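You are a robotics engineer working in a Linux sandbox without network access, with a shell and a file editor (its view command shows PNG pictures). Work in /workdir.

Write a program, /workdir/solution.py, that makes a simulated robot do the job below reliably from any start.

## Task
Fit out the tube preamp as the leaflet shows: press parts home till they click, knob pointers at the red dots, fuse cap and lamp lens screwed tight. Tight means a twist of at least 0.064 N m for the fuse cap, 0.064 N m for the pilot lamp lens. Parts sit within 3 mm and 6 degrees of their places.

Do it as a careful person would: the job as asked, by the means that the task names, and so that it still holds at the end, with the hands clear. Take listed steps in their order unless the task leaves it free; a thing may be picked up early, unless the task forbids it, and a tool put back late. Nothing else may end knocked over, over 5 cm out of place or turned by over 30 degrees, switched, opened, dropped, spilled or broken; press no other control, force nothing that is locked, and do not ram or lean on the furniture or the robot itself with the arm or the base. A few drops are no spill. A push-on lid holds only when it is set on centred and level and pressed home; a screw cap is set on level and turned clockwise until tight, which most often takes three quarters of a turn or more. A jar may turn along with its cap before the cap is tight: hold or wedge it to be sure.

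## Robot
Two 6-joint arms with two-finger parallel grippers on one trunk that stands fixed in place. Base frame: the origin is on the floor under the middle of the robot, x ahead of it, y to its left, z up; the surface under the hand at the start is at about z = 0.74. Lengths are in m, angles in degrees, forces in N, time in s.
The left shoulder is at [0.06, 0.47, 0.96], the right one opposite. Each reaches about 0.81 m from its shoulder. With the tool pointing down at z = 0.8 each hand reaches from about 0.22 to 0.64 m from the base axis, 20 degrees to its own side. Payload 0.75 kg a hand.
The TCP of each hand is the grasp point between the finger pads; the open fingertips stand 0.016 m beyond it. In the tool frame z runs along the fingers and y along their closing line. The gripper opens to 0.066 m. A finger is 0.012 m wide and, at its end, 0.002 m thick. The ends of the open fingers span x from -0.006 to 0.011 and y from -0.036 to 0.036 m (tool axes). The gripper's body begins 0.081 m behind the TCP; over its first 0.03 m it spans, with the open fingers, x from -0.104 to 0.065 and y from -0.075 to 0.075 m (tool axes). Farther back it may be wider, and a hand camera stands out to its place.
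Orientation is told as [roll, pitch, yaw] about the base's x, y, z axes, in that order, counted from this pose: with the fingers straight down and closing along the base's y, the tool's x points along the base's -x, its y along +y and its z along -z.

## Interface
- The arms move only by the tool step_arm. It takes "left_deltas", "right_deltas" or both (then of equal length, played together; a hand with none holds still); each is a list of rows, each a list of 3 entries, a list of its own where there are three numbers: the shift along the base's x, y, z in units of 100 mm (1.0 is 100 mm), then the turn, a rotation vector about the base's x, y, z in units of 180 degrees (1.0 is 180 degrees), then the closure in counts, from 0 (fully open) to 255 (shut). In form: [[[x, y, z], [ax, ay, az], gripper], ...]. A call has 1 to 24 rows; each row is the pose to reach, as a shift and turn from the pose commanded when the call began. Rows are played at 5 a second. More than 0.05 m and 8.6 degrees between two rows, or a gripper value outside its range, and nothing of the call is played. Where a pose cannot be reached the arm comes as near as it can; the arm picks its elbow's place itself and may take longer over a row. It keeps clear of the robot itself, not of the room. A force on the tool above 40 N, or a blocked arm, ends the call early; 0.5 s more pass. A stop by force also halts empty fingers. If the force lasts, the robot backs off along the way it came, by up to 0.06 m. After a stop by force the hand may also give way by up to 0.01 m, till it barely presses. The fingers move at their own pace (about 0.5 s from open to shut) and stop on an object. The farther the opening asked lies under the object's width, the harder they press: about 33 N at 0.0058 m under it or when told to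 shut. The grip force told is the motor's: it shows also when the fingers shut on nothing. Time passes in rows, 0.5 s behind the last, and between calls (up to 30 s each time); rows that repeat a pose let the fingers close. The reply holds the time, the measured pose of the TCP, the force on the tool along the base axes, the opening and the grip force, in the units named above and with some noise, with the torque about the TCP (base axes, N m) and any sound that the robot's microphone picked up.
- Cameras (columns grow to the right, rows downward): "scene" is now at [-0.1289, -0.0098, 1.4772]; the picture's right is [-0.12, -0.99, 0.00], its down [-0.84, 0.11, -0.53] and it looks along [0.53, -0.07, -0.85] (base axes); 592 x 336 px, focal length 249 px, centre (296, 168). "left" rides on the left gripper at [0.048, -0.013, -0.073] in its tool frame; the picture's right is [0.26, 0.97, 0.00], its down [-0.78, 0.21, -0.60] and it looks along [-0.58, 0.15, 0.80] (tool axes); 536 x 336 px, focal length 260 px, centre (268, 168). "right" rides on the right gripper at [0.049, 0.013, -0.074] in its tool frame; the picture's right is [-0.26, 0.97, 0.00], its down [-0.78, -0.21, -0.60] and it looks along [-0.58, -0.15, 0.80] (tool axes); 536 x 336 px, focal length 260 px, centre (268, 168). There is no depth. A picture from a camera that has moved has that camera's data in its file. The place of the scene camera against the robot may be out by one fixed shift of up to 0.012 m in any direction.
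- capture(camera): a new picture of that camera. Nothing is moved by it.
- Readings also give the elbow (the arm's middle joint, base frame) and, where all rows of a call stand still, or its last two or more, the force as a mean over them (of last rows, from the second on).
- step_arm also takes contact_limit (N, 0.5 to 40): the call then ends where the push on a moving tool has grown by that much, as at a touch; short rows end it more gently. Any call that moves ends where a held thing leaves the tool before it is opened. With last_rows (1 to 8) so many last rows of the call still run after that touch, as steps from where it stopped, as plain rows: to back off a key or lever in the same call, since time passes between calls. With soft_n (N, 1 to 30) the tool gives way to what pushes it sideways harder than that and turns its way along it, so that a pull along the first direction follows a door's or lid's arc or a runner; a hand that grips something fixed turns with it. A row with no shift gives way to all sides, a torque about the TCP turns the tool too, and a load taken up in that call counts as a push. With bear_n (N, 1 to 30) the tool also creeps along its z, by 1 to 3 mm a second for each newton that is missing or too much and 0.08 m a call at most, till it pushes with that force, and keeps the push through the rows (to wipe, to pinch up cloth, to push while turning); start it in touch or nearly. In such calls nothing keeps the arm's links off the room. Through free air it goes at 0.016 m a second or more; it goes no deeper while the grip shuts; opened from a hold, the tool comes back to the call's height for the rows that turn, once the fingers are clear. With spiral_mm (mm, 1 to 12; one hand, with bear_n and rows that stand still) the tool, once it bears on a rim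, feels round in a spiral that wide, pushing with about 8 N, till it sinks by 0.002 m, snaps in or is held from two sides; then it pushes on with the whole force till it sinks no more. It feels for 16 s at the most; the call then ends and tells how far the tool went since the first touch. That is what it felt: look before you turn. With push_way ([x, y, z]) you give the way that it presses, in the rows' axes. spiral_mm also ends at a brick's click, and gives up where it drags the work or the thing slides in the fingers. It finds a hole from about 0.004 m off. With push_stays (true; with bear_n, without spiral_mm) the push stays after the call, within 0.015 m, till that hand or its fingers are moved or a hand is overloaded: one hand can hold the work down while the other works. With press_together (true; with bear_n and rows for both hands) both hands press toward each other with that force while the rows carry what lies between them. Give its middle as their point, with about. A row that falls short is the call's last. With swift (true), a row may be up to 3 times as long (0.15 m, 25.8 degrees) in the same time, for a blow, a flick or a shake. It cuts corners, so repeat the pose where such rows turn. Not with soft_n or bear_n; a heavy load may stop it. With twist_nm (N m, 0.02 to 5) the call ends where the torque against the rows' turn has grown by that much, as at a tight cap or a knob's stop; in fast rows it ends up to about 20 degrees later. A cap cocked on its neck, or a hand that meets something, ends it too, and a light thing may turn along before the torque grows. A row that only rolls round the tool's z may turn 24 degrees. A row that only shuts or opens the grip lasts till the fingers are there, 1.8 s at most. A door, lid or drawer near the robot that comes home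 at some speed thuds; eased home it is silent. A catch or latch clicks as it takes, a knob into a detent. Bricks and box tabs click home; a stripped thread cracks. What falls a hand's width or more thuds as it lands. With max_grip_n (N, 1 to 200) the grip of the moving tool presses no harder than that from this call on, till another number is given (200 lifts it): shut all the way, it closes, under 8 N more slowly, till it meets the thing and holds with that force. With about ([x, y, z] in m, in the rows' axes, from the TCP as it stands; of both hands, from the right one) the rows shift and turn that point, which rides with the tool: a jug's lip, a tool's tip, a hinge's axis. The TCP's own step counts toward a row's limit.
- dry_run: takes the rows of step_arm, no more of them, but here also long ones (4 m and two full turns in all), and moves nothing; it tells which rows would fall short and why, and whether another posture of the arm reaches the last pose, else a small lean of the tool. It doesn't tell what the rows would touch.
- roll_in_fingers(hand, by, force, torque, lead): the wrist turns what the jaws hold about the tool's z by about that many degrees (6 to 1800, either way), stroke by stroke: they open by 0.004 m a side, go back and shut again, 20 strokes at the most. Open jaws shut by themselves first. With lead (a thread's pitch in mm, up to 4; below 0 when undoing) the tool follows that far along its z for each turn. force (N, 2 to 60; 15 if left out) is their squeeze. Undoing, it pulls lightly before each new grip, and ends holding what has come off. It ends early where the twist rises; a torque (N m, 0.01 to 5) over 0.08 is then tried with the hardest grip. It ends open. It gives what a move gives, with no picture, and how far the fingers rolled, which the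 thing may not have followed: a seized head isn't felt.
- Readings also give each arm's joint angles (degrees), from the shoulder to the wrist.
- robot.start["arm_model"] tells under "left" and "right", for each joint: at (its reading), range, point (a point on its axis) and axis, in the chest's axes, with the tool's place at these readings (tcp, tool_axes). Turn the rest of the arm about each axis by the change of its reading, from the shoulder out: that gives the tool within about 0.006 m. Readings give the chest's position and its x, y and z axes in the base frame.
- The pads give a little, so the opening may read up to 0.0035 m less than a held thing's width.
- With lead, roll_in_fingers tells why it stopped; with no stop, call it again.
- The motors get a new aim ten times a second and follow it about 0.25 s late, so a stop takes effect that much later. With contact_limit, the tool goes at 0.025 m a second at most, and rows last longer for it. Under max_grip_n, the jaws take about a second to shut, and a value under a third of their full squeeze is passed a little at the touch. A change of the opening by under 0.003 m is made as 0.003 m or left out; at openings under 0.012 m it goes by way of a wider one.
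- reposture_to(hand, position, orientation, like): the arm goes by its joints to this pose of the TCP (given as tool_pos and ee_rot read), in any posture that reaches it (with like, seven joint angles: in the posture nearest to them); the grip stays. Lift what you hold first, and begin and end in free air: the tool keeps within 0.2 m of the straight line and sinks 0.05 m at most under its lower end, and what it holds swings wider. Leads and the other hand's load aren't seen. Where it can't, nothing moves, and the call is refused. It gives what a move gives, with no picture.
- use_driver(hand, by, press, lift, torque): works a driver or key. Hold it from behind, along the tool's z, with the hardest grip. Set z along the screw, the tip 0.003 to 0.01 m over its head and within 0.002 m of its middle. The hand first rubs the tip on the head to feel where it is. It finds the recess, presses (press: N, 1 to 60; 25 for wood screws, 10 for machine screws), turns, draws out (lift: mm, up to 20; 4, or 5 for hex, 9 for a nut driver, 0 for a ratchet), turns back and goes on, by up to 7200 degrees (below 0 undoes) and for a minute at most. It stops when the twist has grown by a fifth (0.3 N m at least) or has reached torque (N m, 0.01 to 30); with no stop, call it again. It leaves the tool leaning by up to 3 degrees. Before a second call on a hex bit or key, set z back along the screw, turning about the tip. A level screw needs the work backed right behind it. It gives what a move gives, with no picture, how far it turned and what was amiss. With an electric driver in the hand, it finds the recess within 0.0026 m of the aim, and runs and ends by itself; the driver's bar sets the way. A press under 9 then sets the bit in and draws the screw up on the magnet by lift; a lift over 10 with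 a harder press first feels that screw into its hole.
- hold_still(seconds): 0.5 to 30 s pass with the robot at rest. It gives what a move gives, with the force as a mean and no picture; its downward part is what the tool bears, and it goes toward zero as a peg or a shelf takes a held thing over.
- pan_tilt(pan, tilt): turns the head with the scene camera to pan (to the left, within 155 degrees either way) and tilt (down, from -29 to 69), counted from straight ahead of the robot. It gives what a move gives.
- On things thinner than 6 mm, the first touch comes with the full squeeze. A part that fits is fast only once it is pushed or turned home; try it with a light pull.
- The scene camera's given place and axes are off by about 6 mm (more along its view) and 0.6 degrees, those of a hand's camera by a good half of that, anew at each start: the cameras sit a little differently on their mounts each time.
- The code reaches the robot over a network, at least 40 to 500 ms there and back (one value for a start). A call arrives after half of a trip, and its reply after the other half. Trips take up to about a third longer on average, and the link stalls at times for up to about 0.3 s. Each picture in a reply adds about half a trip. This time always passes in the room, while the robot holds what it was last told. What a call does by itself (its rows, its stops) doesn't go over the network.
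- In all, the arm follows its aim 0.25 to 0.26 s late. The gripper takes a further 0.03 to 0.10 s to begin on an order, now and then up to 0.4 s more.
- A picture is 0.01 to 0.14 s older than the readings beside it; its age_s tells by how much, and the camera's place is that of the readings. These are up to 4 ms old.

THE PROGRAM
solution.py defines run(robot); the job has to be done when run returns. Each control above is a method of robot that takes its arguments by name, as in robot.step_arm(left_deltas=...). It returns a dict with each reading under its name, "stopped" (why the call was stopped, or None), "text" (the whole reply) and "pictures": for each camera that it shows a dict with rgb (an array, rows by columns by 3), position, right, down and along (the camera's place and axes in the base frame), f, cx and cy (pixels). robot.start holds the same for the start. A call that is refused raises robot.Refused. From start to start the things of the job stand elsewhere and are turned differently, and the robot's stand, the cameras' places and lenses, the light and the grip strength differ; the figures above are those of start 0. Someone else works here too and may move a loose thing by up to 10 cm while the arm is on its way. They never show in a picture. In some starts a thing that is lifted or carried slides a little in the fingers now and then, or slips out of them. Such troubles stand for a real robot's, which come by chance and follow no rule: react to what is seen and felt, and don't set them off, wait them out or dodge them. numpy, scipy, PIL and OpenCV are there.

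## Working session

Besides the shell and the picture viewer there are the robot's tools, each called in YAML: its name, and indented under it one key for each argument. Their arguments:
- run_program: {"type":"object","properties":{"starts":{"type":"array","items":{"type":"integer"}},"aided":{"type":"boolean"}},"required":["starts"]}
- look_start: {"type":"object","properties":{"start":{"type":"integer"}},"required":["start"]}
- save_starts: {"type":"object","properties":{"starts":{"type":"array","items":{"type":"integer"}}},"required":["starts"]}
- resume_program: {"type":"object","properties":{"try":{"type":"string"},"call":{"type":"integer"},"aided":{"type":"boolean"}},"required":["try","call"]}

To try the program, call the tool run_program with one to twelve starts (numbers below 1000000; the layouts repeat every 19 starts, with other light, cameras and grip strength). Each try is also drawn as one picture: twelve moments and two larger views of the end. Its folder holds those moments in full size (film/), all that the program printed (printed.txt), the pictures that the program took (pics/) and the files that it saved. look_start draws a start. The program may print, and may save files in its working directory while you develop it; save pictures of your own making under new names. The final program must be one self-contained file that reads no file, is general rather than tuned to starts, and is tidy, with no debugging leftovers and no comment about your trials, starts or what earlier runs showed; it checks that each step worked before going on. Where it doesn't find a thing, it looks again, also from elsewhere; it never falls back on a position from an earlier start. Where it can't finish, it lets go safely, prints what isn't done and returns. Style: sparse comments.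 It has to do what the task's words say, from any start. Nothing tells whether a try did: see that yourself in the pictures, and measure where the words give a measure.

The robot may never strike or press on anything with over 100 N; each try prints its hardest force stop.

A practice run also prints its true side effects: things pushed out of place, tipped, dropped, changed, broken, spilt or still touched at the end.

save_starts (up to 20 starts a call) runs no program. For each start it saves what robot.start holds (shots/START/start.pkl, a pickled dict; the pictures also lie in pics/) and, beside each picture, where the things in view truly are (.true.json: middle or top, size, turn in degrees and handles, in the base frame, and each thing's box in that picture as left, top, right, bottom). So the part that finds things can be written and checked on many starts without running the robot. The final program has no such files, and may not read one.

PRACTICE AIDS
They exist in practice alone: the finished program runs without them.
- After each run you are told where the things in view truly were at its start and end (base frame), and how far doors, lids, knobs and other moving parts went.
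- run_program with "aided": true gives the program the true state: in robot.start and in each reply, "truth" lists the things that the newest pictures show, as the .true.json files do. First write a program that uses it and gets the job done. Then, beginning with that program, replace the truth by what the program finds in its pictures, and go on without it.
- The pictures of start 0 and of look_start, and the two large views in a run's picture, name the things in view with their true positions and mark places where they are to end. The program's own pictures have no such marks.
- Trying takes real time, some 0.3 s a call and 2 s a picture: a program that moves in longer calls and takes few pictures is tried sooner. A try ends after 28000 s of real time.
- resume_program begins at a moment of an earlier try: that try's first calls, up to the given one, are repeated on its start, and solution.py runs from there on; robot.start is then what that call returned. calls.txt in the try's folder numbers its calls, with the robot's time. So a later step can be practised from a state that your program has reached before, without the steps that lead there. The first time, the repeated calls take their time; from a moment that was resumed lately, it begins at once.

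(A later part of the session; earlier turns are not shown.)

```bash
cd /workdir && ls && ls src && cat final.sh && wc -l src/* solution.py src_022/final.txt
```

```text
D.pkl
Q.pkl
S5.pkl
SH.pkl
T.pkl
X.pkl
X2.pkl
air.py
air2.py
c1.py
c2.py
cache20.py
cal.pkl
cp.py
design.py
dev0.py
devrec.py
drops.pkl
e1.py
ed.py
exp1.py
exp2.py
exp3.py
exp4.py
exp5.py
exp6.py
f1.py
f2.py
f3.py
f4.py
fake.py
fg.py
fg2.py
fg3.py
final.sh
ikfit.py
im1.py
im2.py
kin.py
lg.py
lg.sh
lg2.py
lib0.py
loc.pkl
m1.py
m2.py
m3.py
m4.py
m5.py
mk.sh
mkseq.py
mont.py
pics
plan.sh
plan_.py
plot.py
runs
sect.py
sf.py
sf2.py
sh1.py
sh2.py
shots
solution.py
src
src_014
src_015
src_019
src_020
src_021
src_022
src_024
src_025
src_027
st.py
start0
t.py
t10.py
t11.py
t12.py
t13.py
t14.py
t15.py
t16.py
t17.py
t18.py
t2.py
t20.py
t21.py
t22.py
t23.py
t24.py
t25.py
t26.py
t27.py
t28.py
t29.py
t3.py
t30.py
t31.py
t32.py
t33.py
t34.py
t35.py
t36.py
t4.py
t40.py
t41.py
t42.py
t43.py
t44.py
t45.py
t46.py
t47.py
t48.py
t49.py
t5.py
t50.py
t51.py
t52.py
t53.py
t54.py
t6.py
t60.py
t61.py
t62.py
t62_new.txt
t62_old.txt
t63.py
t64.py
t7.py
t8.py
t9.py
tf.py
tints.pkl
trk.pkl
v
vis0.py
a_base.py
b_see.py
c_fit.py
d_arm.py
e_cell.py
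f_plan.py
g_job.py
z_run.py
#!/bin/bash
cd /workdir; cat src/[a-z]_*.py | grep -v '#dev$' > solution.py; python3 -c "import ast;ast.parse(open('solution.py').read())"; wc -l solution.py
grep -nE "\b(say|tag|step|describe|truth_of)\(|REC\b|truth|#dev" solution.py
   146 src/a_base.py
   198 src/b_see.py
   361 src/c_fit.py
   328 src/d_arm.py
    62 src/e_cell.py
   168 src/f_plan.py
   607 src/g_job.py
    19 src/z_run.py
  1987 solution.py
  1629 src_022/final.txt
  5505 total
```

```bash
cd /workdir && ./final.sh && awk 'length>120{print FILENAME": "FNR}' solution.py; sed -n 1,480p solution.py
```

```text
1849 solution.py
"""Fits out the tube preamp with two arms, guided by the hand cameras."""
from collections import namedtuple
from copy import copy
from functools import cache
from itertools import combinations, count, permutations, product

import cv2
import numpy as np
from scipy.spatial.transform import Rotation

MM = 0.001
DEG = np.pi / 180
UP = np.array([0.0, 0.0, 1.0])
TOOL_DOWN = np.diag([-1.0, 1.0, -1.0])
# Heights that a part can stand at, from the top plate of the chassis; HOLES are those of the rack.
LEVELS = TABLE, MAT, HOLES, RACK, PLATE, SOCKETS = MM * np.array([-62, -50, -43, -36, 0, 8])


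class Trouble(Exception):
    """The job cannot go on."""


class Mishap(Trouble):
    """A step went wrong and can be tried again."""


# ---------------------------------------------------------------- geometry

def pose(R=None, p=(0, 0, 0)):
    T = np.eye(4)
    if R is not None:
        T[:3, :3] = R
    T[:3, 3] = p
    return T


def inv(T):
    return pose(T[:3, :3].T, -T[:3, :3].T @ T[:3, 3])


def rot(v):
    return cv2.Rodrigues(np.asarray(v, float))[0]


def rotvec(R):
    return Rotation.from_matrix(R[:3, :3]).as_rotvec()


def screw(v):
    return pose(rot(v[3:6]), v[:3])


def screws(V):
    T = np.tile(np.eye(4), (len(V), 1, 1))
    T[:, :3, :3], T[:, :3, 3] = Rotation.from_rotvec(V[:, 3:]).as_matrix(), V[:, :3]
    return T


def unscrew(T):
    return np.r_[T[:3, 3], rotvec(T)]


def apply(T, X):
    return np.asarray(X) @ T[:3, :3].T + T[:3, 3]


def norm(v):
    return np.linalg.norm(v, axis=-1)


def unit(v):
    return v / np.maximum(norm(v), 1e-12)[..., None]


def raised(T, dz):
    return pose(T[:3, :3], T[:3, 3] + UP * dz)


def leaning(heading, tilt, roll=0.0):
    """Tool axes with the fingers leaning from straight down toward a heading (degrees)."""
    return Rotation.from_euler('ZYZ', [heading, -tilt, roll], degrees=True).as_matrix() @ TOOL_DOWN


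def blend(A, B, t):
    return pose(rot(t * rotvec(B @ inv(A))) @ A[:3, :3], A[:3, 3] + t * (B[:3, 3] - A[:3, 3]))


def turn_between(a, b):
    axis = np.cross(a, b)
    return rot(unit(axis) * np.arctan2(norm(axis), a @ b))


def adjust(misfit, doubt, x=None, soft=1.0, rounds=8):
    """Robust least squares for x, which is expected within doubt of zero. Gives x and its information."""
    doubt = np.asarray(doubt, float)
    u = np.zeros(len(doubt)) if x is None else x / doubt
    for _ in range(rounds):
        error = misfit(u * doubt)
        J = np.array([misfit((u + step) * doubt) - error for step in 1e-4 * np.eye(len(u))]).T / 1e-4
        weighted = J.T / (1 + (error / soft) ** 2)
        information = weighted @ J + np.eye(len(u))
        step = np.linalg.solve(information, -weighted @ error - u)
        u = u + step
        if step @ information @ step < 0.01:
            break
    return u * doubt, information / np.outer(doubt, doubt)


class Chain:
    """Kinematics of one arm."""
    JOINTS = [0, 1, 3, 4, 5, 6]

    def __init__(self, start, side):
        model = start['arm_model'][side]
        chest = pose(np.array(start['chest axes']).T, start['chest position'])
        self.zero = np.radians(model['at'])[self.JOINTS]
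        self.limits = np.radians(model['range'])[self.JOINTS] + [DEG, -DEG]
        self.limits[2, 0] = 20 * DEG
        self.points = apply(chest, np.array(model['point'])[self.JOINTS])
        self.axes = unit(np.array(model['axis'])[self.JOINTS] @ chest[:3, :3].T)
        axes = Rotation.from_matrix(np.array(model['tool_axes']).T).as_matrix()
        self.tool = chest @ pose(axes, model['tcp'])

    def forward(self, q, jacobian=False):
        T, points, axes = np.eye(4), [], []
        for point, axis, angle in zip(self.points, self.axes, q - self.zero):
            points.append(T[:3, :3] @ point + T[:3, 3])
            axes.append(T[:3, :3] @ axis)
            R = rot(axis * angle)
            T = T @ pose(R, point - R @ point)
        T = T @ self.tool
        if not jacobian:
            return T
        return T, np.vstack([np.cross(axes, T[:3, 3] - np.array(points)).T, np.array(axes).T])

    def inverse(self, goal, q, limited=True):
        for _ in range(40):
            T, J = self.forward(q, True)
            error = np.r_[goal[:3, 3] - T[:3, 3], rotvec(goal @ inv(T))]
            if np.abs(error).max() < 2e-6:
                return q
            step = np.linalg.solve(J.T @ J + 1e-6 * np.eye(6), J.T @ error)
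            q = q + step * min(1.0, 0.35 / np.abs(step).max())
            if limited:
                q = np.clip(q, *self.limits.T)
        return None


# ---------------------------------------------------------------- pictures

class Shot:
    """A picture with the pose of its camera in the frame of the chassis."""

    def __init__(self, picture, camera):
        self.rgb = np.asarray(picture['rgb'], np.float32)
        self.focal = picture['f']
        self.centre = np.array([picture['cx'], picture['cy']]) - 0.5
        self.size = np.array(self.rgb.shape[1::-1])
        self.camera = camera
        self.free = np.ones(self.rgb.shape[:2], np.float32)
        self.blurs, self.fresh = {}, None

    def project(self, X, camera=None):
        camera = self.camera if camera is None else camera
        Y = (X - camera[:3, 3]) @ camera[:3, :3]
        return Y[..., :2] / np.maximum(Y[..., 2:], MM) * self.focal + self.centre

    def ground(self, uv, z=0.0):
        rays = np.c_[(uv - self.centre) / self.focal, np.ones(len(uv))] @ self.camera[:3, :3].T
        return self.camera[:3, 3] + rays * (z - self.camera[2, 3]) / np.minimum(rays[:, 2:], -1e-3)

    def blurred(self, sigma):
        if sigma not in self.blurs:
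            self.blurs[sigma] = cv2.GaussianBlur(self.rgb, (0, 0), sigma)
        return self.blurs[sigma]

    def grain(self, sigma):
        """Direction of the edges at each pixel, with and without their sense, nearly free of their contrast."""
        if ('grain', sigma) not in self.blurs:
            light = np.log(self.blurred(0.7) + 20)
            slope = cv2.Sobel(light, -1, 1, 0, scale=1 / 8) + 1j * cv2.Sobel(light, -1, 0, 1, scale=1 / 8)
            slope = np.take_along_axis(slope, abs(slope).argmax(2)[..., None], 2)
            way = slope / (abs(slope) + 1e-6)
            grain = np.dstack([way, way ** 2]) * abs(slope) / (abs(slope) + 0.04) * self.free[..., None]
            grain = np.float32(np.dstack([grain.real, grain.imag]))
            self.blurs['grain', sigma] = cv2.GaussianBlur(grain, (0, 0), sigma)
        return self.blurs['grain', sigma]

    def sample(self, uv, image=None, how=cv2.INTER_CUBIC):
        image = self.rgb if image is None else image
        flat = uv.reshape(-1, 2).astype(np.float32)
        grid = np.resize(flat, (len(flat) // 256 + 1, 256, 2))
        values = cv2.remap(image, grid, None, how, borderMode=cv2.BORDER_REPLICATE)
        return values.reshape(-1, *image.shape[2:])[:len(flat)].reshape(uv.shape[:-1] + image.shape[2:])

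    def compare(self, earlier):
        """Notes how far each pixel has changed since a picture from the same place, and gives the shot."""
        pixels = np.indices(self.size).T
        uv = earlier.project(self.ground(pixels.reshape(-1, 2), MAT)).reshape(pixels.shape)
        now, then = np.log(self.blurred(1.0) + 15), np.log(earlier.sample(uv, earlier.blurred(1.0)).clip(0) + 15)
        now -= np.median(now - then, (0, 1))
        near = np.ones((5, 5), np.uint8)
        change = np.maximum(now - cv2.dilate(then, near), cv2.erode(then, near) - now).max(2)
        self.fresh = np.float32(np.clip((change - 0.05) / 0.15, 0, 1))
        return self

    def shows(self, uv, margin=1.0):
        inside = ((uv > margin) & (uv < self.size - 1 - margin)).all(-1)
        return inside & (self.sample(uv, self.free, cv2.INTER_NEAREST) > 0)


def camera_pose(picture):
    axes = np.c_[picture['right'], picture['down'], picture['along']]
    return pose(Rotation.from_matrix(axes).as_matrix(), picture['position'])


# The chassis frame has its origin in the middle of the top plate, x away from the robot.
# Printed marks as x, y and half sizes: four red dots, the dial ticks, then the words.
SHAFTS = (128, 78, 20, -30)
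MARKS = MM * np.array(
    [(-40.5, y, 2.8, 2.8) for y in SHAFTS]
    + [(-62 + 20 * np.cos(a * DEG), y + 20 * np.sin(a * DEG), 1.1, 1.1)
       for y in SHAFTS for a in (45, 90, 135, -45, -90, -135)]
    + [(35.29, 116.87, 2.7, 14), (35.29, 51.98, 2.7, 14), (35.35, -21.41, 2.5, 17.1),
       (-19.86, 128.59, 2.9, 4.9), (-19.84, 78.42, 2.9, 4.9), (-19.67, 28.13, 2.9, 4.9),
       (-19.82, -21.88, 2.9, 4.9), (-85.42, 129.05, 2.9, 13.2), (-85.62, 79.77, 2.9, 16.4),
       (-85.35, 20.88, 2.9, 13.1), (-85.6, -28.8, 2.9, 16.4), (-85.09, -83.21, 2.9, 14.7),
       (-85.52, -129.98, 2.9, 16.9)])
MARK_POINTS = np.c_[MARKS[:, :2], np.zeros(len(MARKS))]
DOTS = 28


def mark_centre(shot, camera, mark):
    """Where the ink of a printed mark is centred in the picture, if it stands free."""
    middle = np.r_[mark[:2], 0]
    if np.abs(shot.project(middle, camera) / shot.size - 0.5).max() > 0.5:
        return None
    pixel = norm(middle - camera[:3, 3]) / shot.focal
    pad, step = max(2.2 * MM, 3 * pixel), min(0.6 * pixel, 0.4 * MM)
    x, y = np.meshgrid(*[np.linspace(-h - pad, h + pad, int(2 * (h + pad) / step) + 1) for h in mark[2:]])
    X = np.stack([x, y, 0 * x], -1) + middle
    uv = shot.project(X, camera)
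    if np.abs(uv / (shot.size - 1) - 0.5).max() > 0.5:
        return None
    green = shot.sample(uv, shot.blurred(0.5))[..., 1]
    border = np.ones(green.shape, bool)
    border[1:-1, 1:-1] = False
    plane = np.stack([0 * x + 1, x, y], -1)
    paint = plane @ np.linalg.lstsq(plane[border], green[border], rcond=None)[0]
    if paint.min() < 70:
        return None
    ink = 1 - green / paint
    if ink.max() < 0.11 or np.abs(ink[border]).max() > 0.3 * ink.max() + 0.02:
        return None
    weight = np.maximum(ink - 0.15 * ink.max() - 0.015, 0)
    centre = (X * weight[..., None]).sum((0, 1)) / weight.sum()
    spread = np.sqrt(((X - centre) ** 2 * weight[..., None]).sum((0, 1)) / weight.sum())
    return shot.project(centre, camera) if spread[1] > 0.45 * mark[3] - 0.5 * MM else None


def fit_camera(shot, camera, X, uv, doubt, soft=2.0):
    """Camera pose that brings X onto uv, and its information matrix."""
    v, information = adjust(lambda v: (shot.project(X, shot.camera @ screw(v)) - uv).ravel() / 0.25,
                            np.repeat(doubt, 3), unscrew(inv(shot.camera) @ camera), soft)
    return shot.camera @ screw(v), information


def match_marks(shot, camera, doubt):
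    """Which marks agree with the refined camera pose, that pose, and its information."""
    for soft in (8, 2):
        centres = [mark_centre(shot, camera, mark) for mark in MARKS]
        seen = np.array([k for k, centre in enumerate(centres) if centre is not None])
        if not len(seen):
            return seen, camera, None
        uv = np.array([centres[k] for k in seen])
        camera, information = fit_camera(shot, camera, MARK_POINTS[seen], uv, doubt, soft)
    return seen[norm(shot.project(MARK_POINTS[seen], camera) - uv) < 0.7], camera, information


def correct_camera(shot):
    """The camera pose as the marks show it, where it is known within a few millimetres; or None."""
    best, found = 2, None
    for way in (0, 1, -1, 1j, -1j, 1 + 1j, 1 - 1j, -1 + 1j, -1 - 1j):
        guess = pose(None, 2.2 * MM * np.array([way.real, way.imag, 0])) @ shot.camera
        seen, camera, _ = match_marks(shot, guess, (1.0 * MM, 0.3 * DEG))
        worth = len(seen) + 2 * (seen >= DOTS).sum()
        if worth > best:
            best, found = worth, camera
        if best > 5:
            break
    return found


def find_marks(shot):
    """As match_marks, for a camera whose pose is known only roughly."""
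    doubt = (0.02, 0.15)
    paint = cv2.morphologyEx(shot.blurred(0.5), cv2.MORPH_CLOSE, np.ones((21, 21), np.uint8))
    ink = 1 - shot.blurred(0.5) / np.maximum(paint, 1)
    blobs, labels, stats, uv = cv2.connectedComponentsWithStats(np.uint8((ink[..., 1] > 0.17) & (paint[..., 1] > 100)))
    r, g = (np.bincount(labels.ravel(), ink[..., k].ravel(), blobs) for k in range(2))
    small = stats[:, 2:4].max(1) < 24
    uv, red = uv[small], ((r < 0.65 * g) & (stats[:, 4] > 6))[small]
    spots = shot.ground(uv)[:, :2] @ [1, 1j]
    dots = MARKS[:DOTS, :2] @ [1, 1j]
    unlike = (np.arange(DOTS) < 4)[:, None] != red
    guesses = []
    for i, j in permutations(np.nonzero(red & (abs(spots) < 0.3))[0], 2):
        for a, c in combinations(range(4), 2):
            k = (spots[i] - spots[j]) / (dots[a] - dots[c])
            if 0.7 < abs(k) < 1.4 and abs(np.angle(k)) < 0.4:
                gaps = abs((spots[i] + k * (dots - dots[a]))[:, None] - spots) + unlike
                votes = np.maximum(0, 1 - (gaps.min(1) / (7 * MM)) ** 2).sum()
                guesses.append((votes, gaps.argmin(1), gaps.min(1) < 6 * MM))
    found = [match_marks(shot, shot.camera, doubt)]
    for _, nearest, good in sorted(guesses, key=lambda guess: -guess[0])[:5]:
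        camera = shot.camera
        for soft, tolerance in ((200, 8), (12, 5), (6, 3), (3, 1.5)):
            if good.sum() >= 5:
                camera, _ = fit_camera(shot, camera, MARK_POINTS[:DOTS][good], uv[nearest[good]], doubt, soft)
                gaps = norm(shot.project(MARK_POINTS[:DOTS], camera)[:, None] - uv) + 99 * unlike
                nearest, good = gaps.argmin(1), gaps.min(1) < tolerance
        found.append(match_marks(shot, camera, doubt))
    return max(found, key=lambda match: len(match[0]))


def find_chassis(picture, height):
    """Rough pose of the chassis in the base frame, from its mint top and cream panel."""
    shot, cell = Shot(picture, camera_pose(picture)), 4 * MM
    xs, ys = np.arange(0.15, 0.95, cell), np.arange(-0.55, 0.55, cell)
    x, y = np.meshgrid(xs, ys, indexing='ij')
    r, g, b = np.moveaxis(shot.sample(shot.project(np.stack([x, y, 0 * x + height], -1))), -1, 0)
    plan = np.dstack([np.minimum(g, 1.25 * b) / 200, np.clip(4 * (g - r) / (g + 40), -0.6, 0.6)])
    x, y = np.meshgrid(np.arange(-35, 36) * cell, np.arange(-50, 51) * cell, indexing='ij')
    best = (0.0, None)
    for yaw in np.radians(np.arange(-30, 31, 2)):
        u, v = (x * np.cos(yaw) + y * np.sin(yaw)) / MM, (y * np.cos(yaw) - x * np.sin(yaw)) / MM
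        model = np.zeros(u.shape + (2,), np.float32) + np.float32([0.45, 0.0])
        model[(abs(u) < 95) & (abs(v) < 160)] = 0.8, 0.45
        model[(abs(u + 61) < 30) & (abs(v) < 156)] = 1.1, -0.05
        model[(abs(u - 62) < 38) & (abs(v + 110) < 40)] = 0.25, 0.0
        _, score, _, (j, i) = cv2.minMaxLoc(cv2.matchTemplate(np.float32(plan), model, cv2.TM_CCOEFF_NORMED))
        if score > best[0]:
            best = (score, pose(rot(UP * yaw), (xs[i + 35], ys[j + 50], height)))
    return best


# ---------------------------------------------------------------- outlines of round things

class Shape:
    """The visible lines of a solid of revolution, in mm above its foot.

    Walls are (z0, r0, z1, r1); rims are (z, r, halves). Of a rim, 'n' is the near half; the far half is 'a' if it
    shows from above and 'b' if from below; 'o' is a near half that shows from above only.
    """
    SAMPLES = 4

    def __init__(self, walls, rims):
        self.walls, self.rims = walls, rims

    def lines(self, eye):
        """Points and tangents, in short runs, and which runs are hidden, for each place of the camera."""
        reach, bearing, height = norm(eye[:, :2])[:, None], np.arctan2(eye[:, 1:2], eye[:, :1]), eye[:, 2:]
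        points, tangents, hidden = [], [], []

        def add(angle, r, z, way, unseen=False):
            c, s = np.cos(angle), np.sin(angle)
            along, out, up = way
            points.append(np.stack(np.broadcast_arrays(r * c, r * s, z), -1))
            tangents.append(np.stack(np.broadcast_arrays(out * c - along * s, out * s + along * c, up + 0 * z), -1))
            hidden.append(np.broadcast_to(unseen, points[-1].shape[:2]))

        def spread(runs):
            return (np.arange(runs * self.SAMPLES) + 0.5) / (runs * self.SAMPLES)

        for z0, r0, z1, r1 in np.reshape(self.walls, (-1, 4)) * MM:
            slope, t = (r1 - r0) / (z1 - z0), spread(max(1, round(np.hypot(z1 - z0, r1 - r0) / (7 * MM))))
            half = np.arccos(np.clip((r0 + slope * (height - z0)) / reach, -1, 1))
            for side in (-1, 1):
                add(bearing + side * half, r0 + t * (r1 - r0), z0 + t * (z1 - z0), (0, slope, 1))
        for z, r, halves in self.rims:
            half, t = np.arccos(np.clip(r * MM / reach, 0, 0.5)), 2 * spread(4) - 1
            for letter in halves:
                angles = 0.9 * half * t if letter in 'no' else np.pi + (np.pi - half) * t
                unseen = (letter != 'n') & ((height > z * MM) == (letter == 'b'))
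                add(bearing + angles, r * MM, z * MM, (1, 0, 0), unseen)
        shape = (len(eye), -1, self.SAMPLES, 3)
        return (np.concatenate(points, 1).reshape(shape), np.concatenate(tangents, 1).reshape(shape),
                np.concatenate(hidden, 1)[:, ::self.SAMPLES])

    @cache
    def skin(self, step=0.4 * MM):
        """Points and normals all over a hull that lies a millimetre outside the solid."""
        corners = np.r_[np.reshape(self.walls, (-1, 2)), [rim[:2] for rim in self.rims]] + [0, 1]
        corners = np.r_[corners, [(corners[:, 0].min(), 0), (corners[:, 0].max() + 1, 0)]]
        hull, points, normals = cv2.convexHull(np.float32(corners))[:, 0] * MM, [], []
        for a, b in zip(hull, np.roll(hull, -1, 0)):
            up, out = unit(b - a)[::-1] * [1, -1]
            for z, r in np.linspace(a, b, int(norm(b - a) / step) + 1, endpoint=False):
                angles = np.linspace(0, 2 * np.pi, int(2 * np.pi * r / step), endpoint=False)
                ring = np.c_[np.cos(angles), np.sin(angles), np.ones(len(angles))]
                points.append(ring * [r, r, z])
                normals.append(ring * [out, out, up])
        return np.concatenate(points), np.concatenate(normals)

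    def drawn(self, shot, poses):
        """Own points, pixels and unit normals of the lines for each of the poses."""
        R, p = poses[:, :3, :3], poses[:, :3, 3]
        own, tangents, hidden = self.lines(np.einsum('hji,hj->hi', R, shot.camera[:3, 3] - p))
        turned = R.transpose(0, 2, 1)[:, None]
        X = own @ turned + p[:, None, None]
        uv = shot.project(X)
        way = unit(shot.project(X + 0.1 * MM * tangents @ turned) - uv)
        uv[hidden] = -shot.size
        return own, uv, way[..., ::-1] * [1, -1]


def outline_scores(shot, shape, poses, blur):
    """How well the picture's edges run along the lines (summed over runs), and how many runs are in view."""
    image, scores, counts = shot.blurred(blur), [], []
    for first in range(0, len(poses), 500):
        _, uv, normal = shape.drawn(shot, poses[first:first + 500])

        def change(way):
            ahead, behind = (shot.sample(uv + s * blur * way, image, cv2.INTER_LINEAR) for s in (1, -1))
            return norm((ahead - behind).mean(2))

        across, along = change(normal), change(normal[..., ::-1] * [1, -1])
        seen = shot.shows(uv).all(2)
        scores.append((seen * (across - along) / (across + along + 12)).sum(1))
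        counts.append(seen.sum(1))
    return np.concatenate(scores), np.concatenate(counts)


def nearest_edges(shot, uv, normal, reach):
    """For each run, the offset along its normal to the clearest edge nearby, and that edge's contrast."""
    steps = np.arange(-reach - 1, reach + 1.01, 0.25)
    profile = shot.sample(uv[:, :, None] + steps[:, None] * normal[:, :, None], shot.blurred(0.5)).mean(1)
    slope, steps = norm(profile[:, 4:] - profile[:, :-4]), steps[2:-2]
    peak = (slope[:, 1:-1] >= slope[:, :-2]) & (slope[:, 1:-1] > slope[:, 2:])
    merit = peak * slope[:, 1:-1] / (slope[:, 1:-1] + 30) * np.exp(-(steps[1:-1] / reach) ** 2)
    best = merit.argmax(1) + 1
    a, b, c = (slope[np.arange(len(best)), best + k] for k in (-1, 0, 1))
    shift = np.clip(0.5 * (a - c) / np.minimum(a - 2 * b + c, -1e-6), -1, 1)
    return steps[best] + 0.25 * shift, b * (merit.max(1) > 0) * shot.shows(uv).all(1)


class Kind:
    """A kind of part, with its sizes in mm.

    Tints are (z, r, red, green, blue, gloss) on the side of the viewer; a glossy one takes on the table's colour.
    """

    def __init__(self, name, count, radius, height, grip, width, walls, rims, tints, cup=([], [])):
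        self.name, self.count, self.tints = name, count, np.array(tints, float)
        self.radius, self.height, self.grip, self.width = MM * np.array([radius, height, grip, width])
        self.middle, self.flip = pose(None, UP * self.height / 2), pose(TOOL_DOWN, UP * self.height)
        self.bare, self.shape = Shape(walls, rims), Shape(walls + cup[0], rims + cup[1])
        self.fallen = copy(self)

    def lies_as(self, walls, rims, tints):
        """Gives the kind another look for when it has fallen over."""
        self.fallen.shape, self.fallen.tints = Shape(walls, rims), np.array(tints, float)


TRANSFORMER = Kind('input transformer', 2, 18, 59, 31, 35, [(13, 17.6, 54, 17.6)],
                   [(59.2, 11.1, 'oa'), (8.4, 16.6, 'nb')],
                   [(25, 17, 37, 49, 74, 0), (45, 17, 39, 55, 88, 0), (59, 5, 200, 194, 188, 0),
                    (58.5, 14.5, 57, 81, 135, 0)])
RECTIFIER = Kind('rectifier', 1, 16, 82, 44, 28.5,
                 [(8, 15.5, 26, 15.5), (30, 14.6, 66, 14.6), (70, 14.1, 75, 13.1), (75, 12.4, 80, 8.1)],
                 [(7.9, 15.5, 'nb'), (28, 16, 'n'), (70.3, 14.8, 'n')],
                 [(15, 14, 44, 23, 12, 0), (22, 14, 49, 26, 14, 0), (40, 12, 73, 66, 60, 0), (55, 12, 53, 47, 42, 0)])
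TUBE = Kind('small tube', 4, 10.5, 58, 27, 19.5,
            [(12, 10.3, 43, 10.3), (17, 7, 38, 7.5), (45, 10.6, 49, 9.1), (54, 1.7, 58, 1.2)],
            [(44.9, 10.3, 'n'), (50.1, 9.1, 'n'), (9.2, 10.4, 'nb')],
            [(22, 7, 85, 72, 58, 0), (32, 7, 66, 55, 44, 0), (48, 8, 92, 76, 60, 0)])
SHIELD = Kind('tube shield', 4, 13, 63, 36, 24, [(14, 12.6, 60, 12.6)],
              [(63.1, 11.2, 'na'), (63, 5.2, 'oa'), (60.6, 12.7, 'n'), (0, 13.2, 'nb')],
              [(20, 12, 76, 80, 85, 1), (45, 12, 79, 80, 83, 1), (63, 8, 190, 185, 186, 0.3), (63, 1, 15, 14, 14, 0)])
FUSE = Kind('fuse', 1, 3.2, 32, 25, 5.3, [(11, 3.1, 32, 3.1)], [(31.9, 3, 'na'), (25.7, 3, 'n')],
```

```bash
cd /workdir && sed -n 480,900p solution.py
```

```text
FUSE = Kind('fuse', 1, 3.2, 32, 25, 5.3, [(11, 3.1, 32, 3.1)], [(31.9, 3, 'na'), (25.7, 3, 'n')],
            [(17, 3, 142, 133, 123, 0), (22, 3, 156, 146, 138, 0), (5, 9, 24, 27, 30, 0.2)],
            cup=([(1, 9, 9, 9.2)], [(10, 9.2, 'na'), (0, 8.8, 'n')]))
CAP = Kind('fuse cap', 1, 10.5, 24, 15, 19.7, [(1, 10.3, 22, 10.3)], [(23.7, 9.9, 'na'), (0.5, 10, 'nb')],
           [(5, 10, 17, 20, 23, 0.3), (16, 10, 20, 22, 24, 0.3), (24, 5, 58, 54, 54, 0), (24, 0, 61, 57, 57, 0)])
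LENS = Kind('lamp lens', 1, 10.5, 21, 11, 19.2, [(12, 8.6, 16, 7.9), (16, 8.2, 20, 5.4)],
            [(0.3, 9.9, 'nb'), (12, 9.1, 'n'), (17.4, 7.6, 'a')],
            [(5, 10, 47, 54, 61, 0.9), (14, 8, 164, 95, 42, 0.2), (18, 5, 211, 130, 48, 0.3)])
GAIN = Kind('gain knob', 2, 16, 19, 15, 26.4, [(4, 14.3, 18, 13.5)], [(18.8, 13.5, 'na'), (0.4, 15.7, 'nb')],
            [(6, 14, 12, 12, 14, 0.3), (13, 14, 14, 14, 16, 0.4), (18.8, 9, 45, 42, 42, 0)])
LEVEL = Kind('level knob', 2, 14, 19, 15, 24, [(4, 11.7, 18, 11.6)], [(19.1, 11.7, 'na'), (0.1, 13.8, 'nb')],
             [(6, 12, 97, 24, 22, 0.4), (13, 12, 96, 25, 23, 0.45), (19, 7, 188, 64, 58, 0)])
TRANSFORMER.lies_as([(14, 17.6, 56, 17.6)], [(8.4, 16.6, 'nb'), (14, 17.6, 'n'), (57.5, 17, 'n'), (59.2, 11.1, 'oa')],
                    [(11, 17, 20, 19, 19, 0), (19, 17, 36, 53, 85, 0), (35, 17, 36, 53, 85, 0),
                     (53, 17, 36, 53, 85, 0), (59, 5, 200, 194, 188, 0)])
TUBE.lies_as([(9, 10.3, 44, 10.3), (20, 6.5, 39, 6.5), (45, 10.3, 50, 8.3)],
             [(8, 10.3, 'n'), (19.5, 8, 'nb'), (40, 8, 'na'), (45, 10.3, 'n')],
             [(13, 2, 80, 70, 60, 0), (25, 4, 48, 46, 46, 0), (34, 4, 48, 46, 46, 0), (48, 7, 52, 46, 43, 0)])
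FUSE.lies_as([(0, 3.1, 32, 3.1)], [(0, 3, 'nb'), (6.3, 3, 'n'), (25.7, 3, 'n'), (32, 3, 'na')],
             [(3, 3, 92, 88, 87, 0), (11, 3, 140, 134, 130, 0), (21, 3, 140, 134, 130, 0), (29, 3, 92, 88, 87, 0)])
KINDS = [TRANSFORMER, RECTIFIER, TUBE, SHIELD, FUSE, CAP, LENS, GAIN, LEVEL]


def tint_scores(shot, kind, poses):
    """How well the picture's colours agree with the kind's (summed over tints), and how many are in view."""
    axis, way = poses[:, None, :3, 2], shot.camera[:3, 3] - poses[:, None, :3, 3]
    out = unit(way - axis * (way * axis).sum(2, keepdims=True))
    uv = shot.project(poses[:, None, :3, 3] + MM * (kind.tints[:, :1] * axis + kind.tints[:, 1:2] * out))
    tints = kind.tints[:, 2:5] + (poses[:, None, 2:3, 3] < TABLE + 6 * MM) * kind.tints[:, 5:] * [64, 28, 0]
    ratio = np.log((shot.sample(uv, shot.blurred(1.0), cv2.INTER_LINEAR) + 15) / (tints + 15))
    on_top = kind.tints[:, 0] * MM > kind.height - MM
    brighter = ratio.mean(2) - 0.6 * np.where(on_top, axis[..., 2] - 1, out[..., 2])
    unlike = (brighter / 0.4) ** 2 + ratio.var(2) / 0.075 ** 2
    seen = shot.shows(uv) & (~on_top | ((way * axis).sum(2) > kind.height))
    return (seen / (1 + unlike)).sum(1), seen.sum(1)


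def likeness(shots, kind, poses, blur=None):
    """From 0 to 1, how much each pose looks like the kind: by colour and, with a blur, by outline too."""
    total, seen = np.sum([tint_scores(shot, kind, poses) for shot in shots], 0)
    colour = total / (seen + 0.3 * len(kind.tints))
    if blur is None:
        return colour
    total, seen = np.sum([outline_scores(shot, kind.shape, poses, blur) for shot in shots], 0)
    return np.sqrt(colour * np.maximum(total, 0) / (seen + 5))


def shifted(T, shifts):
    poses = np.tile(T, (len(shifts), 1, 1))
    poses[:, :3, 3] += shifts
    return poses


def grid(half, step):
    """Level shifts within a square."""
    x, y = np.meshgrid(*[np.arange(-half, half + step / 2, step)] * 2)
    return np.c_[x.ravel(), y.ravel(), np.zeros(x.size)]


def fit_outline(shots, shape, T, doubt, reaches):
    """The shift from the pose T that lays the shape along the edges, and the share of its lines that agree."""
    shift, share = np.zeros(3), 0.0
    for reach in reaches:
        seen = []
        for shot in shots:
            own, uv, normal = (a[0] for a in shape.drawn(shot, shifted(T, [shift])))
            offset, contrast = nearest_edges(shot, uv, normal, reach)
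            pixel = norm(T[:3, 3] + shift - shot.camera[:3, 3]) / shot.focal
            shown = shot.shows(uv).all(1)
            seen.append((shot, apply(T, own[shown]), (uv + offset[:, None, None] * normal)[shown], normal[shown],
                         (contrast / (contrast + 15))[shown], np.hypot(0.35, 0.25 * MM / pixel)))

        def errors(v):
            return np.concatenate([((shot.project(X + v) - uv) * normal).sum(2).mean(1) / scatter
                                   for shot, X, uv, normal, _, scatter in seen])

        weight = np.concatenate([entry[4] for entry in seen])
        shift, _ = adjust(lambda v: errors(v) * weight, [doubt] * 3, shift, rounds=3)
        share = ((np.abs(errors(shift)) < 1.5) & (weight > 0.3)).sum() / (len(weight) + 3)
    return shift, share


def search(shots, kind, poses, most):
    """The likeliest distinct places of a kind among the poses, as (likeness, pose)."""
    poses = poses[np.argsort(-likeness(shots, kind, poses))[:400 * most]]
    scores, found = likeness(shots, kind, poses, 2.0), []
    while len(found) < most and scores.max() > 0.2:
        rough = poses[scores.argmax()]
        scores[norm(poses[:, :3, 3] - rough[:3, 3]) < kind.radius + 8 * MM] = 0
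        nearby = shifted(rough, grid(4 * MM, MM))
        finer = likeness(shots, kind, nearby, 1.2)
        found.append((finer.max(), nearby[finer.argmax()]))
    return sorted(found, key=lambda entry: -entry[0])


def upright(T):
    return T[2, 2] > np.cos(12 * DEG)


def tipped(heading, lean):
    """Axes of a part whose top leans toward a heading (degrees)."""
    return Rotation.from_euler('ZY', [heading, lean], degrees=True).as_matrix()


def bearings(T):
    """The heading and lean of a part's axis, in degrees."""
    x, y, z = T[:3, 2]
    return np.arctan2(y, x) / DEG, np.arctan2(np.hypot(x, y), z) / DEG


def jostled(kind, poses, size, many):
    """The poses and many more that are near them."""
    rng = np.random.default_rng(many)
    V = size * rng.normal(size=(many, 6)) * [MM, MM, MM, 3 * DEG, 3 * DEG, 0]
    return np.r_[poses, rng.choice(poses, many) @ kind.middle @ screws(V) @ inv(kind.middle)]


def likeliest(shots, kind, poses, blur, keep):
    """The best poses of a fallen part, after their likeness. Lying flat counts for more than leaning."""
    _, lean = bearings(poses.transpose(1, 2, 0))
    scores = likeness(shots, kind.fallen, poses, blur) - np.interp(lean, (70, 90, 100), (0.04, 0, 0.025))
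    order = np.argsort(-scores)[:keep]
    return scores[order], poses[order]


def polished(shots, kind, poses):
    """The best pose of a fallen part near the given ones, either way round, as (likeness, pose)."""
    fits = []
    for best in (poses, poses @ kind.flip):
        for size, blur in ((4, 2.5), (3, 2.0), (2, 2.0), (1.2, 1.5), (0.7, 1.2), (0.4, 1.2)):
            scores, best = likeliest(shots, kind, jostled(kind, best, size, 500), blur, 12)
        fits.append((scores[0], best[0]))
    return max(fits, key=lambda fit: fit[0])


def search_fallen(shots, kind, spots, most):
    """As search, for a part that lies, leans or stands on its head at one of the spots."""
    if not len(spots):
        return []
    poses = np.concatenate([shifted(pose(tipped(heading, lean)) @ inv(kind.middle), spots + UP * kind.radius)
                            for heading in range(0, 360, 30) for lean in (30, 90, 120)]
                           + [shifted(pose(tipped(0, 180)), spots + UP * kind.height)])
    _, poses = likeliest(shots, kind, poses, None, 2500 * most)
    _, poses = likeliest(shots, kind, jostled(kind, poses, 2, 12000 * most), None, 4000 * most)
    _, poses = likeliest(shots, kind, poses, 2.5, None)
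    found = []
    while len(found) < most and len(poses):
        near = norm(((poses - poses[0]) @ kind.middle)[:, :3, 3]) < kind.radius + 0.01
        found.append(polished(shots, kind, poses[near][:20]))
        poses = poses[~near]
    return sorted(found, key=lambda entry: -entry[0])


def with_pointer(shot, kind, T):
    """The pose of a knob, turned about its axis so that x runs along the white pointer, if that shows."""
    if kind not in (GAIN, LEVEL) or T[2, 2] < 0.7:
        return T
    angles, offsets = np.radians(np.arange(0, 360, 2.0)), MM * np.arange(-4, 4.01, 0.25)
    radii = np.linspace(2.5 * MM, kind.radius - 5.5 * MM, 7)

    def strip(angle):
        spots = np.exp(1j * angle)[..., None, None] * (radii[:, None] + 1j * offsets)
        uv = shot.project(apply(T, np.stack([spots.real, spots.imag, 0 * spots.real + kind.height], -1)))
        white = np.log(shot.sample(uv, shot.blurred(0.5))[..., 1] + 20)
        return white[..., 8:-8] - np.maximum(white[..., :-16], white[..., 16:])

    ridges = np.sort(strip(angles), 1)[:, :5].mean(1)
    angle = angles[ridges.max(1).argmax()]
    if ridges.max() < 0.12:
        return T
    for _ in range(3):
        ridge = strip(angle)
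        weight = np.maximum(ridge - 0.4 * ridge.max(1, keepdims=True), 0) + 1e-6
        middles = weight @ offsets[8:-8] / weight.sum(1)
        angle = angle + np.polyfit(radii, middles, 1, w=np.sqrt(weight.sum(1)))[0]
    return T @ pose(rot(UP * angle))


class Imprint:
    """How a part looks from near by, fixed to its surface so that it can be found again in the fingers."""
    COARSE, FINE = 2.5, 0.8

    def __init__(self, shot, kind, T):
        points, normals = kind.bare.skin()
        uv = shot.project(apply(T, points))
        facing = ((apply(inv(T), shot.camera[:3, 3]) - points) * normals).sum(1) > 0
        points, uv = (a[facing & shot.shows(uv)] for a in (points, uv))
        self.kind, self.spots = kind, {}
        for blur, cell in ((self.COARSE, 4), (self.FINE, 2)):
            spread = np.unique(np.round(uv / cell) @ [1, 1000], return_index=True)[1]
            grain = shot.sample(uv[spread], shot.grain(blur), cv2.INTER_LINEAR)
            best = np.argsort(-norm(grain))[:len(spread) // 2 + 50]
            self.spots[blur] = points[spread[best]], grain[best]

    def scores(self, shot, poses, blur):
        (points, then), scores = self.spots[blur], []
        for T in np.array_split(poses, len(poses) // 200 + 1):
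            uv = shot.project(points @ T[:, :3, :3].transpose(0, 2, 1) + T[:, None, :3, 3])
            now, seen = shot.sample(uv, shot.grain(blur), cv2.INTER_LINEAR), shot.shows(uv)
            both, old, new = ((seen * (a * b).sum(-1)).sum(1) for a, b in ((now, then), (then, then), (now, now)))
            scores.append(both / np.sqrt(old * new + 1e-3))
        return np.concatenate(scores)

    def track(self, shot, pad, held, touched):
        """Pose of the part against the pads. It may have slid along its axis or, after a touch, pivoted."""
        firm, margin = (1.5, 0.03) if touched else (3, 0.08)
        sight = unit(apply(inv(pad), shot.camera[:3, 3]) * [1, 0, 1])
        ways = np.array([np.r_[np.cross([0, 1, 0], sight) * MM, 0, 0, 0], np.r_[sight * 3 * MM, 0, 0, 0],
                         [0, 0, 0, 0, 3 * DEG, 0], [0, 0.7 * MM, 0, 0, 0, 0], [0, 0, 0, DEG, 0, 0]])

        def merit(steps, blur):
            V = steps @ ways
            cost = np.c_[V[:, :3] @ held[:3, :3] * [14 * firm, 14 * firm, 8], V[:, 3:] * [0.7, 0.25, 0] * firm]
            poses = pad @ screws(V) @ held
            total, seen = outline_scores(shot, self.kind.bare, poses, 0.6 + 0.5 * blur)
            return self.scores(shot, poses, blur) + (self.kind is not FUSE) * total / (seen + 2) - norm(cost)

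        steps = np.mgrid[-14:15, -4:5, -7:8, 0:1, 0:1].reshape(5, -1).T
        best = steps[merit(steps, self.COARSE).argmax()]
        around = np.r_[np.mgrid[-1:2, -1:2, -1:2, 0:1, 0:1].reshape(5, -1).T, np.eye(5)[3:], -np.eye(5)[3:]]
        for size in np.repeat([0.6, 0.3, 0.15, 0.08], 4):
            merits = merit(best + size * around, self.FINE)
            best = best + size * around[merits.argmax()]
        unmoved = merit(np.zeros((1, 5)), self.FINE)[0]
        return screw(best @ ways) @ held if merits.max() > unmoved + margin else held


# ---------------------------------------------------------------- arms

OPEN = 0.066
SHOULDER, ELBOW = np.arange(6) == 1, np.arange(6) == 2
PLAY = np.radians([0.14, 0.8, 0.34, 0.08, 0.13, 0.10])     # half the friction band of each joint
SAG = np.radians([0, -1.2, -0.32, 0, -0.14, 0])            # the middle of that band
SAG_RANGE = np.radians([0.15, 0.35, 0.45, 0.35, 0.35, 0.35])
STIFFNESS = np.array([135.0, 230.0, 230.0, 30.0, 80.0, 16.0])
# Three cross-sections of a finger from its pad's middle line, a little on the large side.
FINGER = MM * np.array([[(6.5, 0, 17.5), (6.5, 3, 17.5), (-6.5, 3, 17.5), (-6.5, 0, 17.5)],
                        [(14, 0, -20), (15, 19, -20), (-15, 19, -20), (-14, 0, -20)],
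                        [(21, 0, -42), (28, 42, -42), (-26, 35, -50), (-22, 0, -50)]])
FINGER_EDGES = MM * np.array([((-3, 0, 16.5), (3, 0, 16.5)), ((-20.4, 3.9, -30), (-5.55, 0, 14)),
                              ((5.5, 2.15, 14), (10.85, 11.1, -10))])
# Gripper body, camera and motor as boxes in the tool frame.
BODY = MM * np.array([((-32, -78, -110), (32, 78, -58)), ((32, -35, -95), (70, 35, -60)),
                      ((-104, -25, -145), (-32, 25, -95))])
PAD = MM * np.array([0, 0, 8])


def hand_points(opening):
    """Points on the outside of the hand, in the tool frame."""
    loops = np.concatenate([np.linspace(a, b, 6) for a, b in zip(FINGER, FINGER[1:])])
    finger = np.concatenate([loops + t * (np.roll(loops, 1, 1) - loops) for t in (0, 0.33, 0.67)]).reshape(-1, 3)
    points = [(finger + [0, opening / 2, 0]) * [1, side, 1] for side in (-1, 1)]
    for low, high in BODY:
        box = np.stack(np.meshgrid(*[np.linspace(a, b, int((b - a) / 0.014) + 2) for a, b in zip(low, high)]), -1)
        points += [face.reshape(-1, 3) for face in (box[0], box[-1], box[:, 0], box[:, -1], box[:, :, -1])]
    return np.concatenate(points)


class Arm:
    """One arm. Poses are in the chassis frame, and the joints' friction is led by the command."""

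    def __init__(self, robot, side, chassis):
        self.robot, self.side, self.chassis = robot, side, chassis
        self.sign = 1 if side == 'left' else -1
        self.chain = Chain(robot.start, side)
        self.offsets, self.drag = np.zeros(6), np.zeros(6)
        self.trim = SAG
        self.opening, self.fixes, self.heard, self.astray = OPEN, [], '', False
        self.note(robot.start)
        self.aim = self.q
        self.told_mount = inv(self.chain.forward(self.q)) @ camera_pose(robot.start['pictures'][side])
        self.mount = self.given_mount = self.told_mount
        self.jaw, self.looks = np.eye(4), 1

    def note(self, reply):
        def reading(name):
            return np.array(reply[f'{self.side}_{name}'])

        axes = Rotation.from_euler('xyz', reading('ee_rot'), degrees=True).as_matrix() @ TOOL_DOWN
        joints = np.radians(reading('joint angles'))[Chain.JOINTS]
        finer = self.chain.inverse(pose(axes, reading('tool_pos')), joints, limited=False)
        self.q = joints if finer is None else finer
        self.width, self.torque = float(reading('width')), reading('torque')
        self.stopped = bool(reply.get('stopped')) or 'out of reach' in reply['text']
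        self.heard += str(reply.get('heard', ''))

    def at(self, q):
        return inv(self.chassis) @ self.chain.forward(q + self.offsets) @ self.jaw

    @property
    def tool(self):
        return self.at(self.q)

    def heading(self, point):
        """Direction from the shoulder to a point, in degrees."""
        way = point[:2] - apply(inv(self.chassis), self.chain.points[0])[:2]
        return np.arctan2(way[1], way[0]) / DEG

    def distance(self, point):
        return norm(apply(self.chassis, point) - self.chain.points[0])

    def off_trunk(self, points):
        return norm(apply(self.chassis, points)[..., :2]) > 0.225

    def solve(self, goal, near=None):
        if near is None:
            heading = self.heading(goal[:3, 3])
            twist = rotvec(leaning(heading, 0).T @ goal[:3, :3])[2] / DEG
            near = np.radians([-self.sign * heading, 20, 80, 0, 60, -self.sign * twist])
        q = self.chain.inverse(self.chassis @ goal @ inv(self.jaw), near + self.offsets)
        return None if q is None else q - self.offsets

    def reaches(self, goal, spare=8):
        q = self.solve(goal)
        return q is not None and q[2] > self.chain.limits[2, 0] + spare * DEG

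    def at_ease(self, goal, spare):
        """Whether the arm reaches a pose with its wrist well bent, so that no joint has to spin round."""
        if not self.reaches(goal, spare):
            return False
        roll, bend = self.solve(goal)[3:5] / DEG
        return abs(roll) < 55 and bend > 15

    def send(self, aims, then=None, **options):
        """Plays joint aims as rows. With then, three more rows bring the fingers to that opening."""
        steps = [(aim, self.opening) for aim in aims]
        if then is not None:
            self.opening = min(then, OPEN)
            steps += [(aims[-1] if aims else self.aim, self.opening)] * 3
        for first in range(0, len(steps), 24):
            origin, rows = self.chain.forward(self.aim), []
            for aim, opening in steps[first:first + 24]:
                T = self.chain.forward(aim)
                rows.append([((T - origin)[:3, 3] * 10).tolist(), (rotvec(T @ inv(origin)) / np.pi).tolist(),
                             round(255 * (1 - opening / OPEN))])
            self.note(self.robot.step_arm(**{self.side + '_deltas': rows}, **options))
            self.aim = self.q if self.stopped else aim
            self.astray |= self.stopped or 'bear_n' in options
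            if self.stopped:
                return False
        return True

    def bridge(self, aims):
        """The aims, with as many between them as the limits on a row ask for."""
        rows = [self.aim]
        for aim in aims:
            for parts in count(1):
                between = np.linspace(rows[-1], aim, parts + 1)
                poses = [self.chain.forward(q) for q in between]
                if all(norm((B - A)[:3, 3]) < 0.047 and norm(rotvec(B @ inv(A))) < 8.1 * DEG
                       for A, B in zip(poses, poses[1:])):
                    break
            rows += list(between[1:])
        return rows[1:]

    def follow(self, path, free=True, still=False):
        """Goes through the joint readings of the path. Joints that are to be still rest within their friction."""
        moving = np.logical_not(still)
        aims, q, turned_at, rest = [], self.q, self.q, self.q + self.trim
        for target in path:
            drag = moving * np.where(np.abs(target - q) > 0.02 * DEG, np.sign(target - q), self.drag)
            turned_at, self.drag, q = np.where(drag == self.drag, turned_at, q), drag, target
            aims.append(np.where(moving, target + self.trim + PLAY * self.drag, rest))
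        done = self.send(self.bridge(aims))
        if done and free:
            short = q - self.q
            telling = moving & (((self.q - turned_at) * self.drag > 0.1 * DEG) | (short * self.drag > 0))
            self.trim = SAG + np.clip(self.trim - SAG + 0.2 * short * telling, -SAG_RANGE, SAG_RANGE)
        return done

    def must_solve(self, goal, near=None):
        q = self.solve(goal, near)
        if q is None:
            raise Mishap(f'a place is out of reach for the {self.side} arm')
        return q

    def straight(self, q, goal, stride):
        """Path along a line that slows down at its end."""
        start, path = self.at(q), []
        length = max(norm((goal - start)[:3, 3]), 0.12 * norm(rotvec(goal @ inv(start))))
        steps = list(np.linspace(0, 1, int(length / stride) + 2)[1:-1])
        if min(length, stride) > 5 * MM:
            steps.append(1 - 0.25 / (len(steps) + 1))
        for t in steps:
            between = self.solve(blend(start, goal, t), q)
            if between is not None:
                q = between
                path.append(q)
        return path + [self.must_solve(goal, q)]

    def curve(self, q, goal):
        """Quick path by the joints that slows down at its end."""
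        target = self.must_solve(goal)
        rows = max(norm((goal - self.at(q))[:3, 3]) / 0.035, np.abs(target - q).max() / (7 * DEG))
        path = list(np.linspace(q, target, int(rows) + 2))
        return path[1:-1] + [target + (path[-2] - target) * t for t in (0.4, 0.1, 0.0)]

    def line(self, goal, stride=15 * MM, free=True):
        return self.follow(self.straight(self.q, goal, stride), free)

    def swing(self, goal):
        return self.follow(self.curve(self.q, goal))

    def lifted(self, T, height):
        """The pose raised to a height, and drawn toward the shoulder as far as the reach asks for."""
        T = raised(T, max(0.0, height - T[2, 3]))
        for _ in range(30):
            if self.reaches(T, 9):
                break
            T = pose(None, -4 * MM * leaning(self.heading(T[:3, 3]), 90)[:, 2]) @ T
        return T

    def rise(self, by):
        """Straight up into free air, where the commanded pose is made known again if a push has changed it."""
        goal = self.lifted(self.tool, self.tool[2, 3] + by)
        for _ in range(4):
            self.line(goal, 7 * MM, free=not self.astray)
            if not self.astray:
                return
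            self.aim = self.q + self.trim + PLAY * self.drag
            if self.tool[2, 3] > goal[2, 3] - 8 * MM:
```

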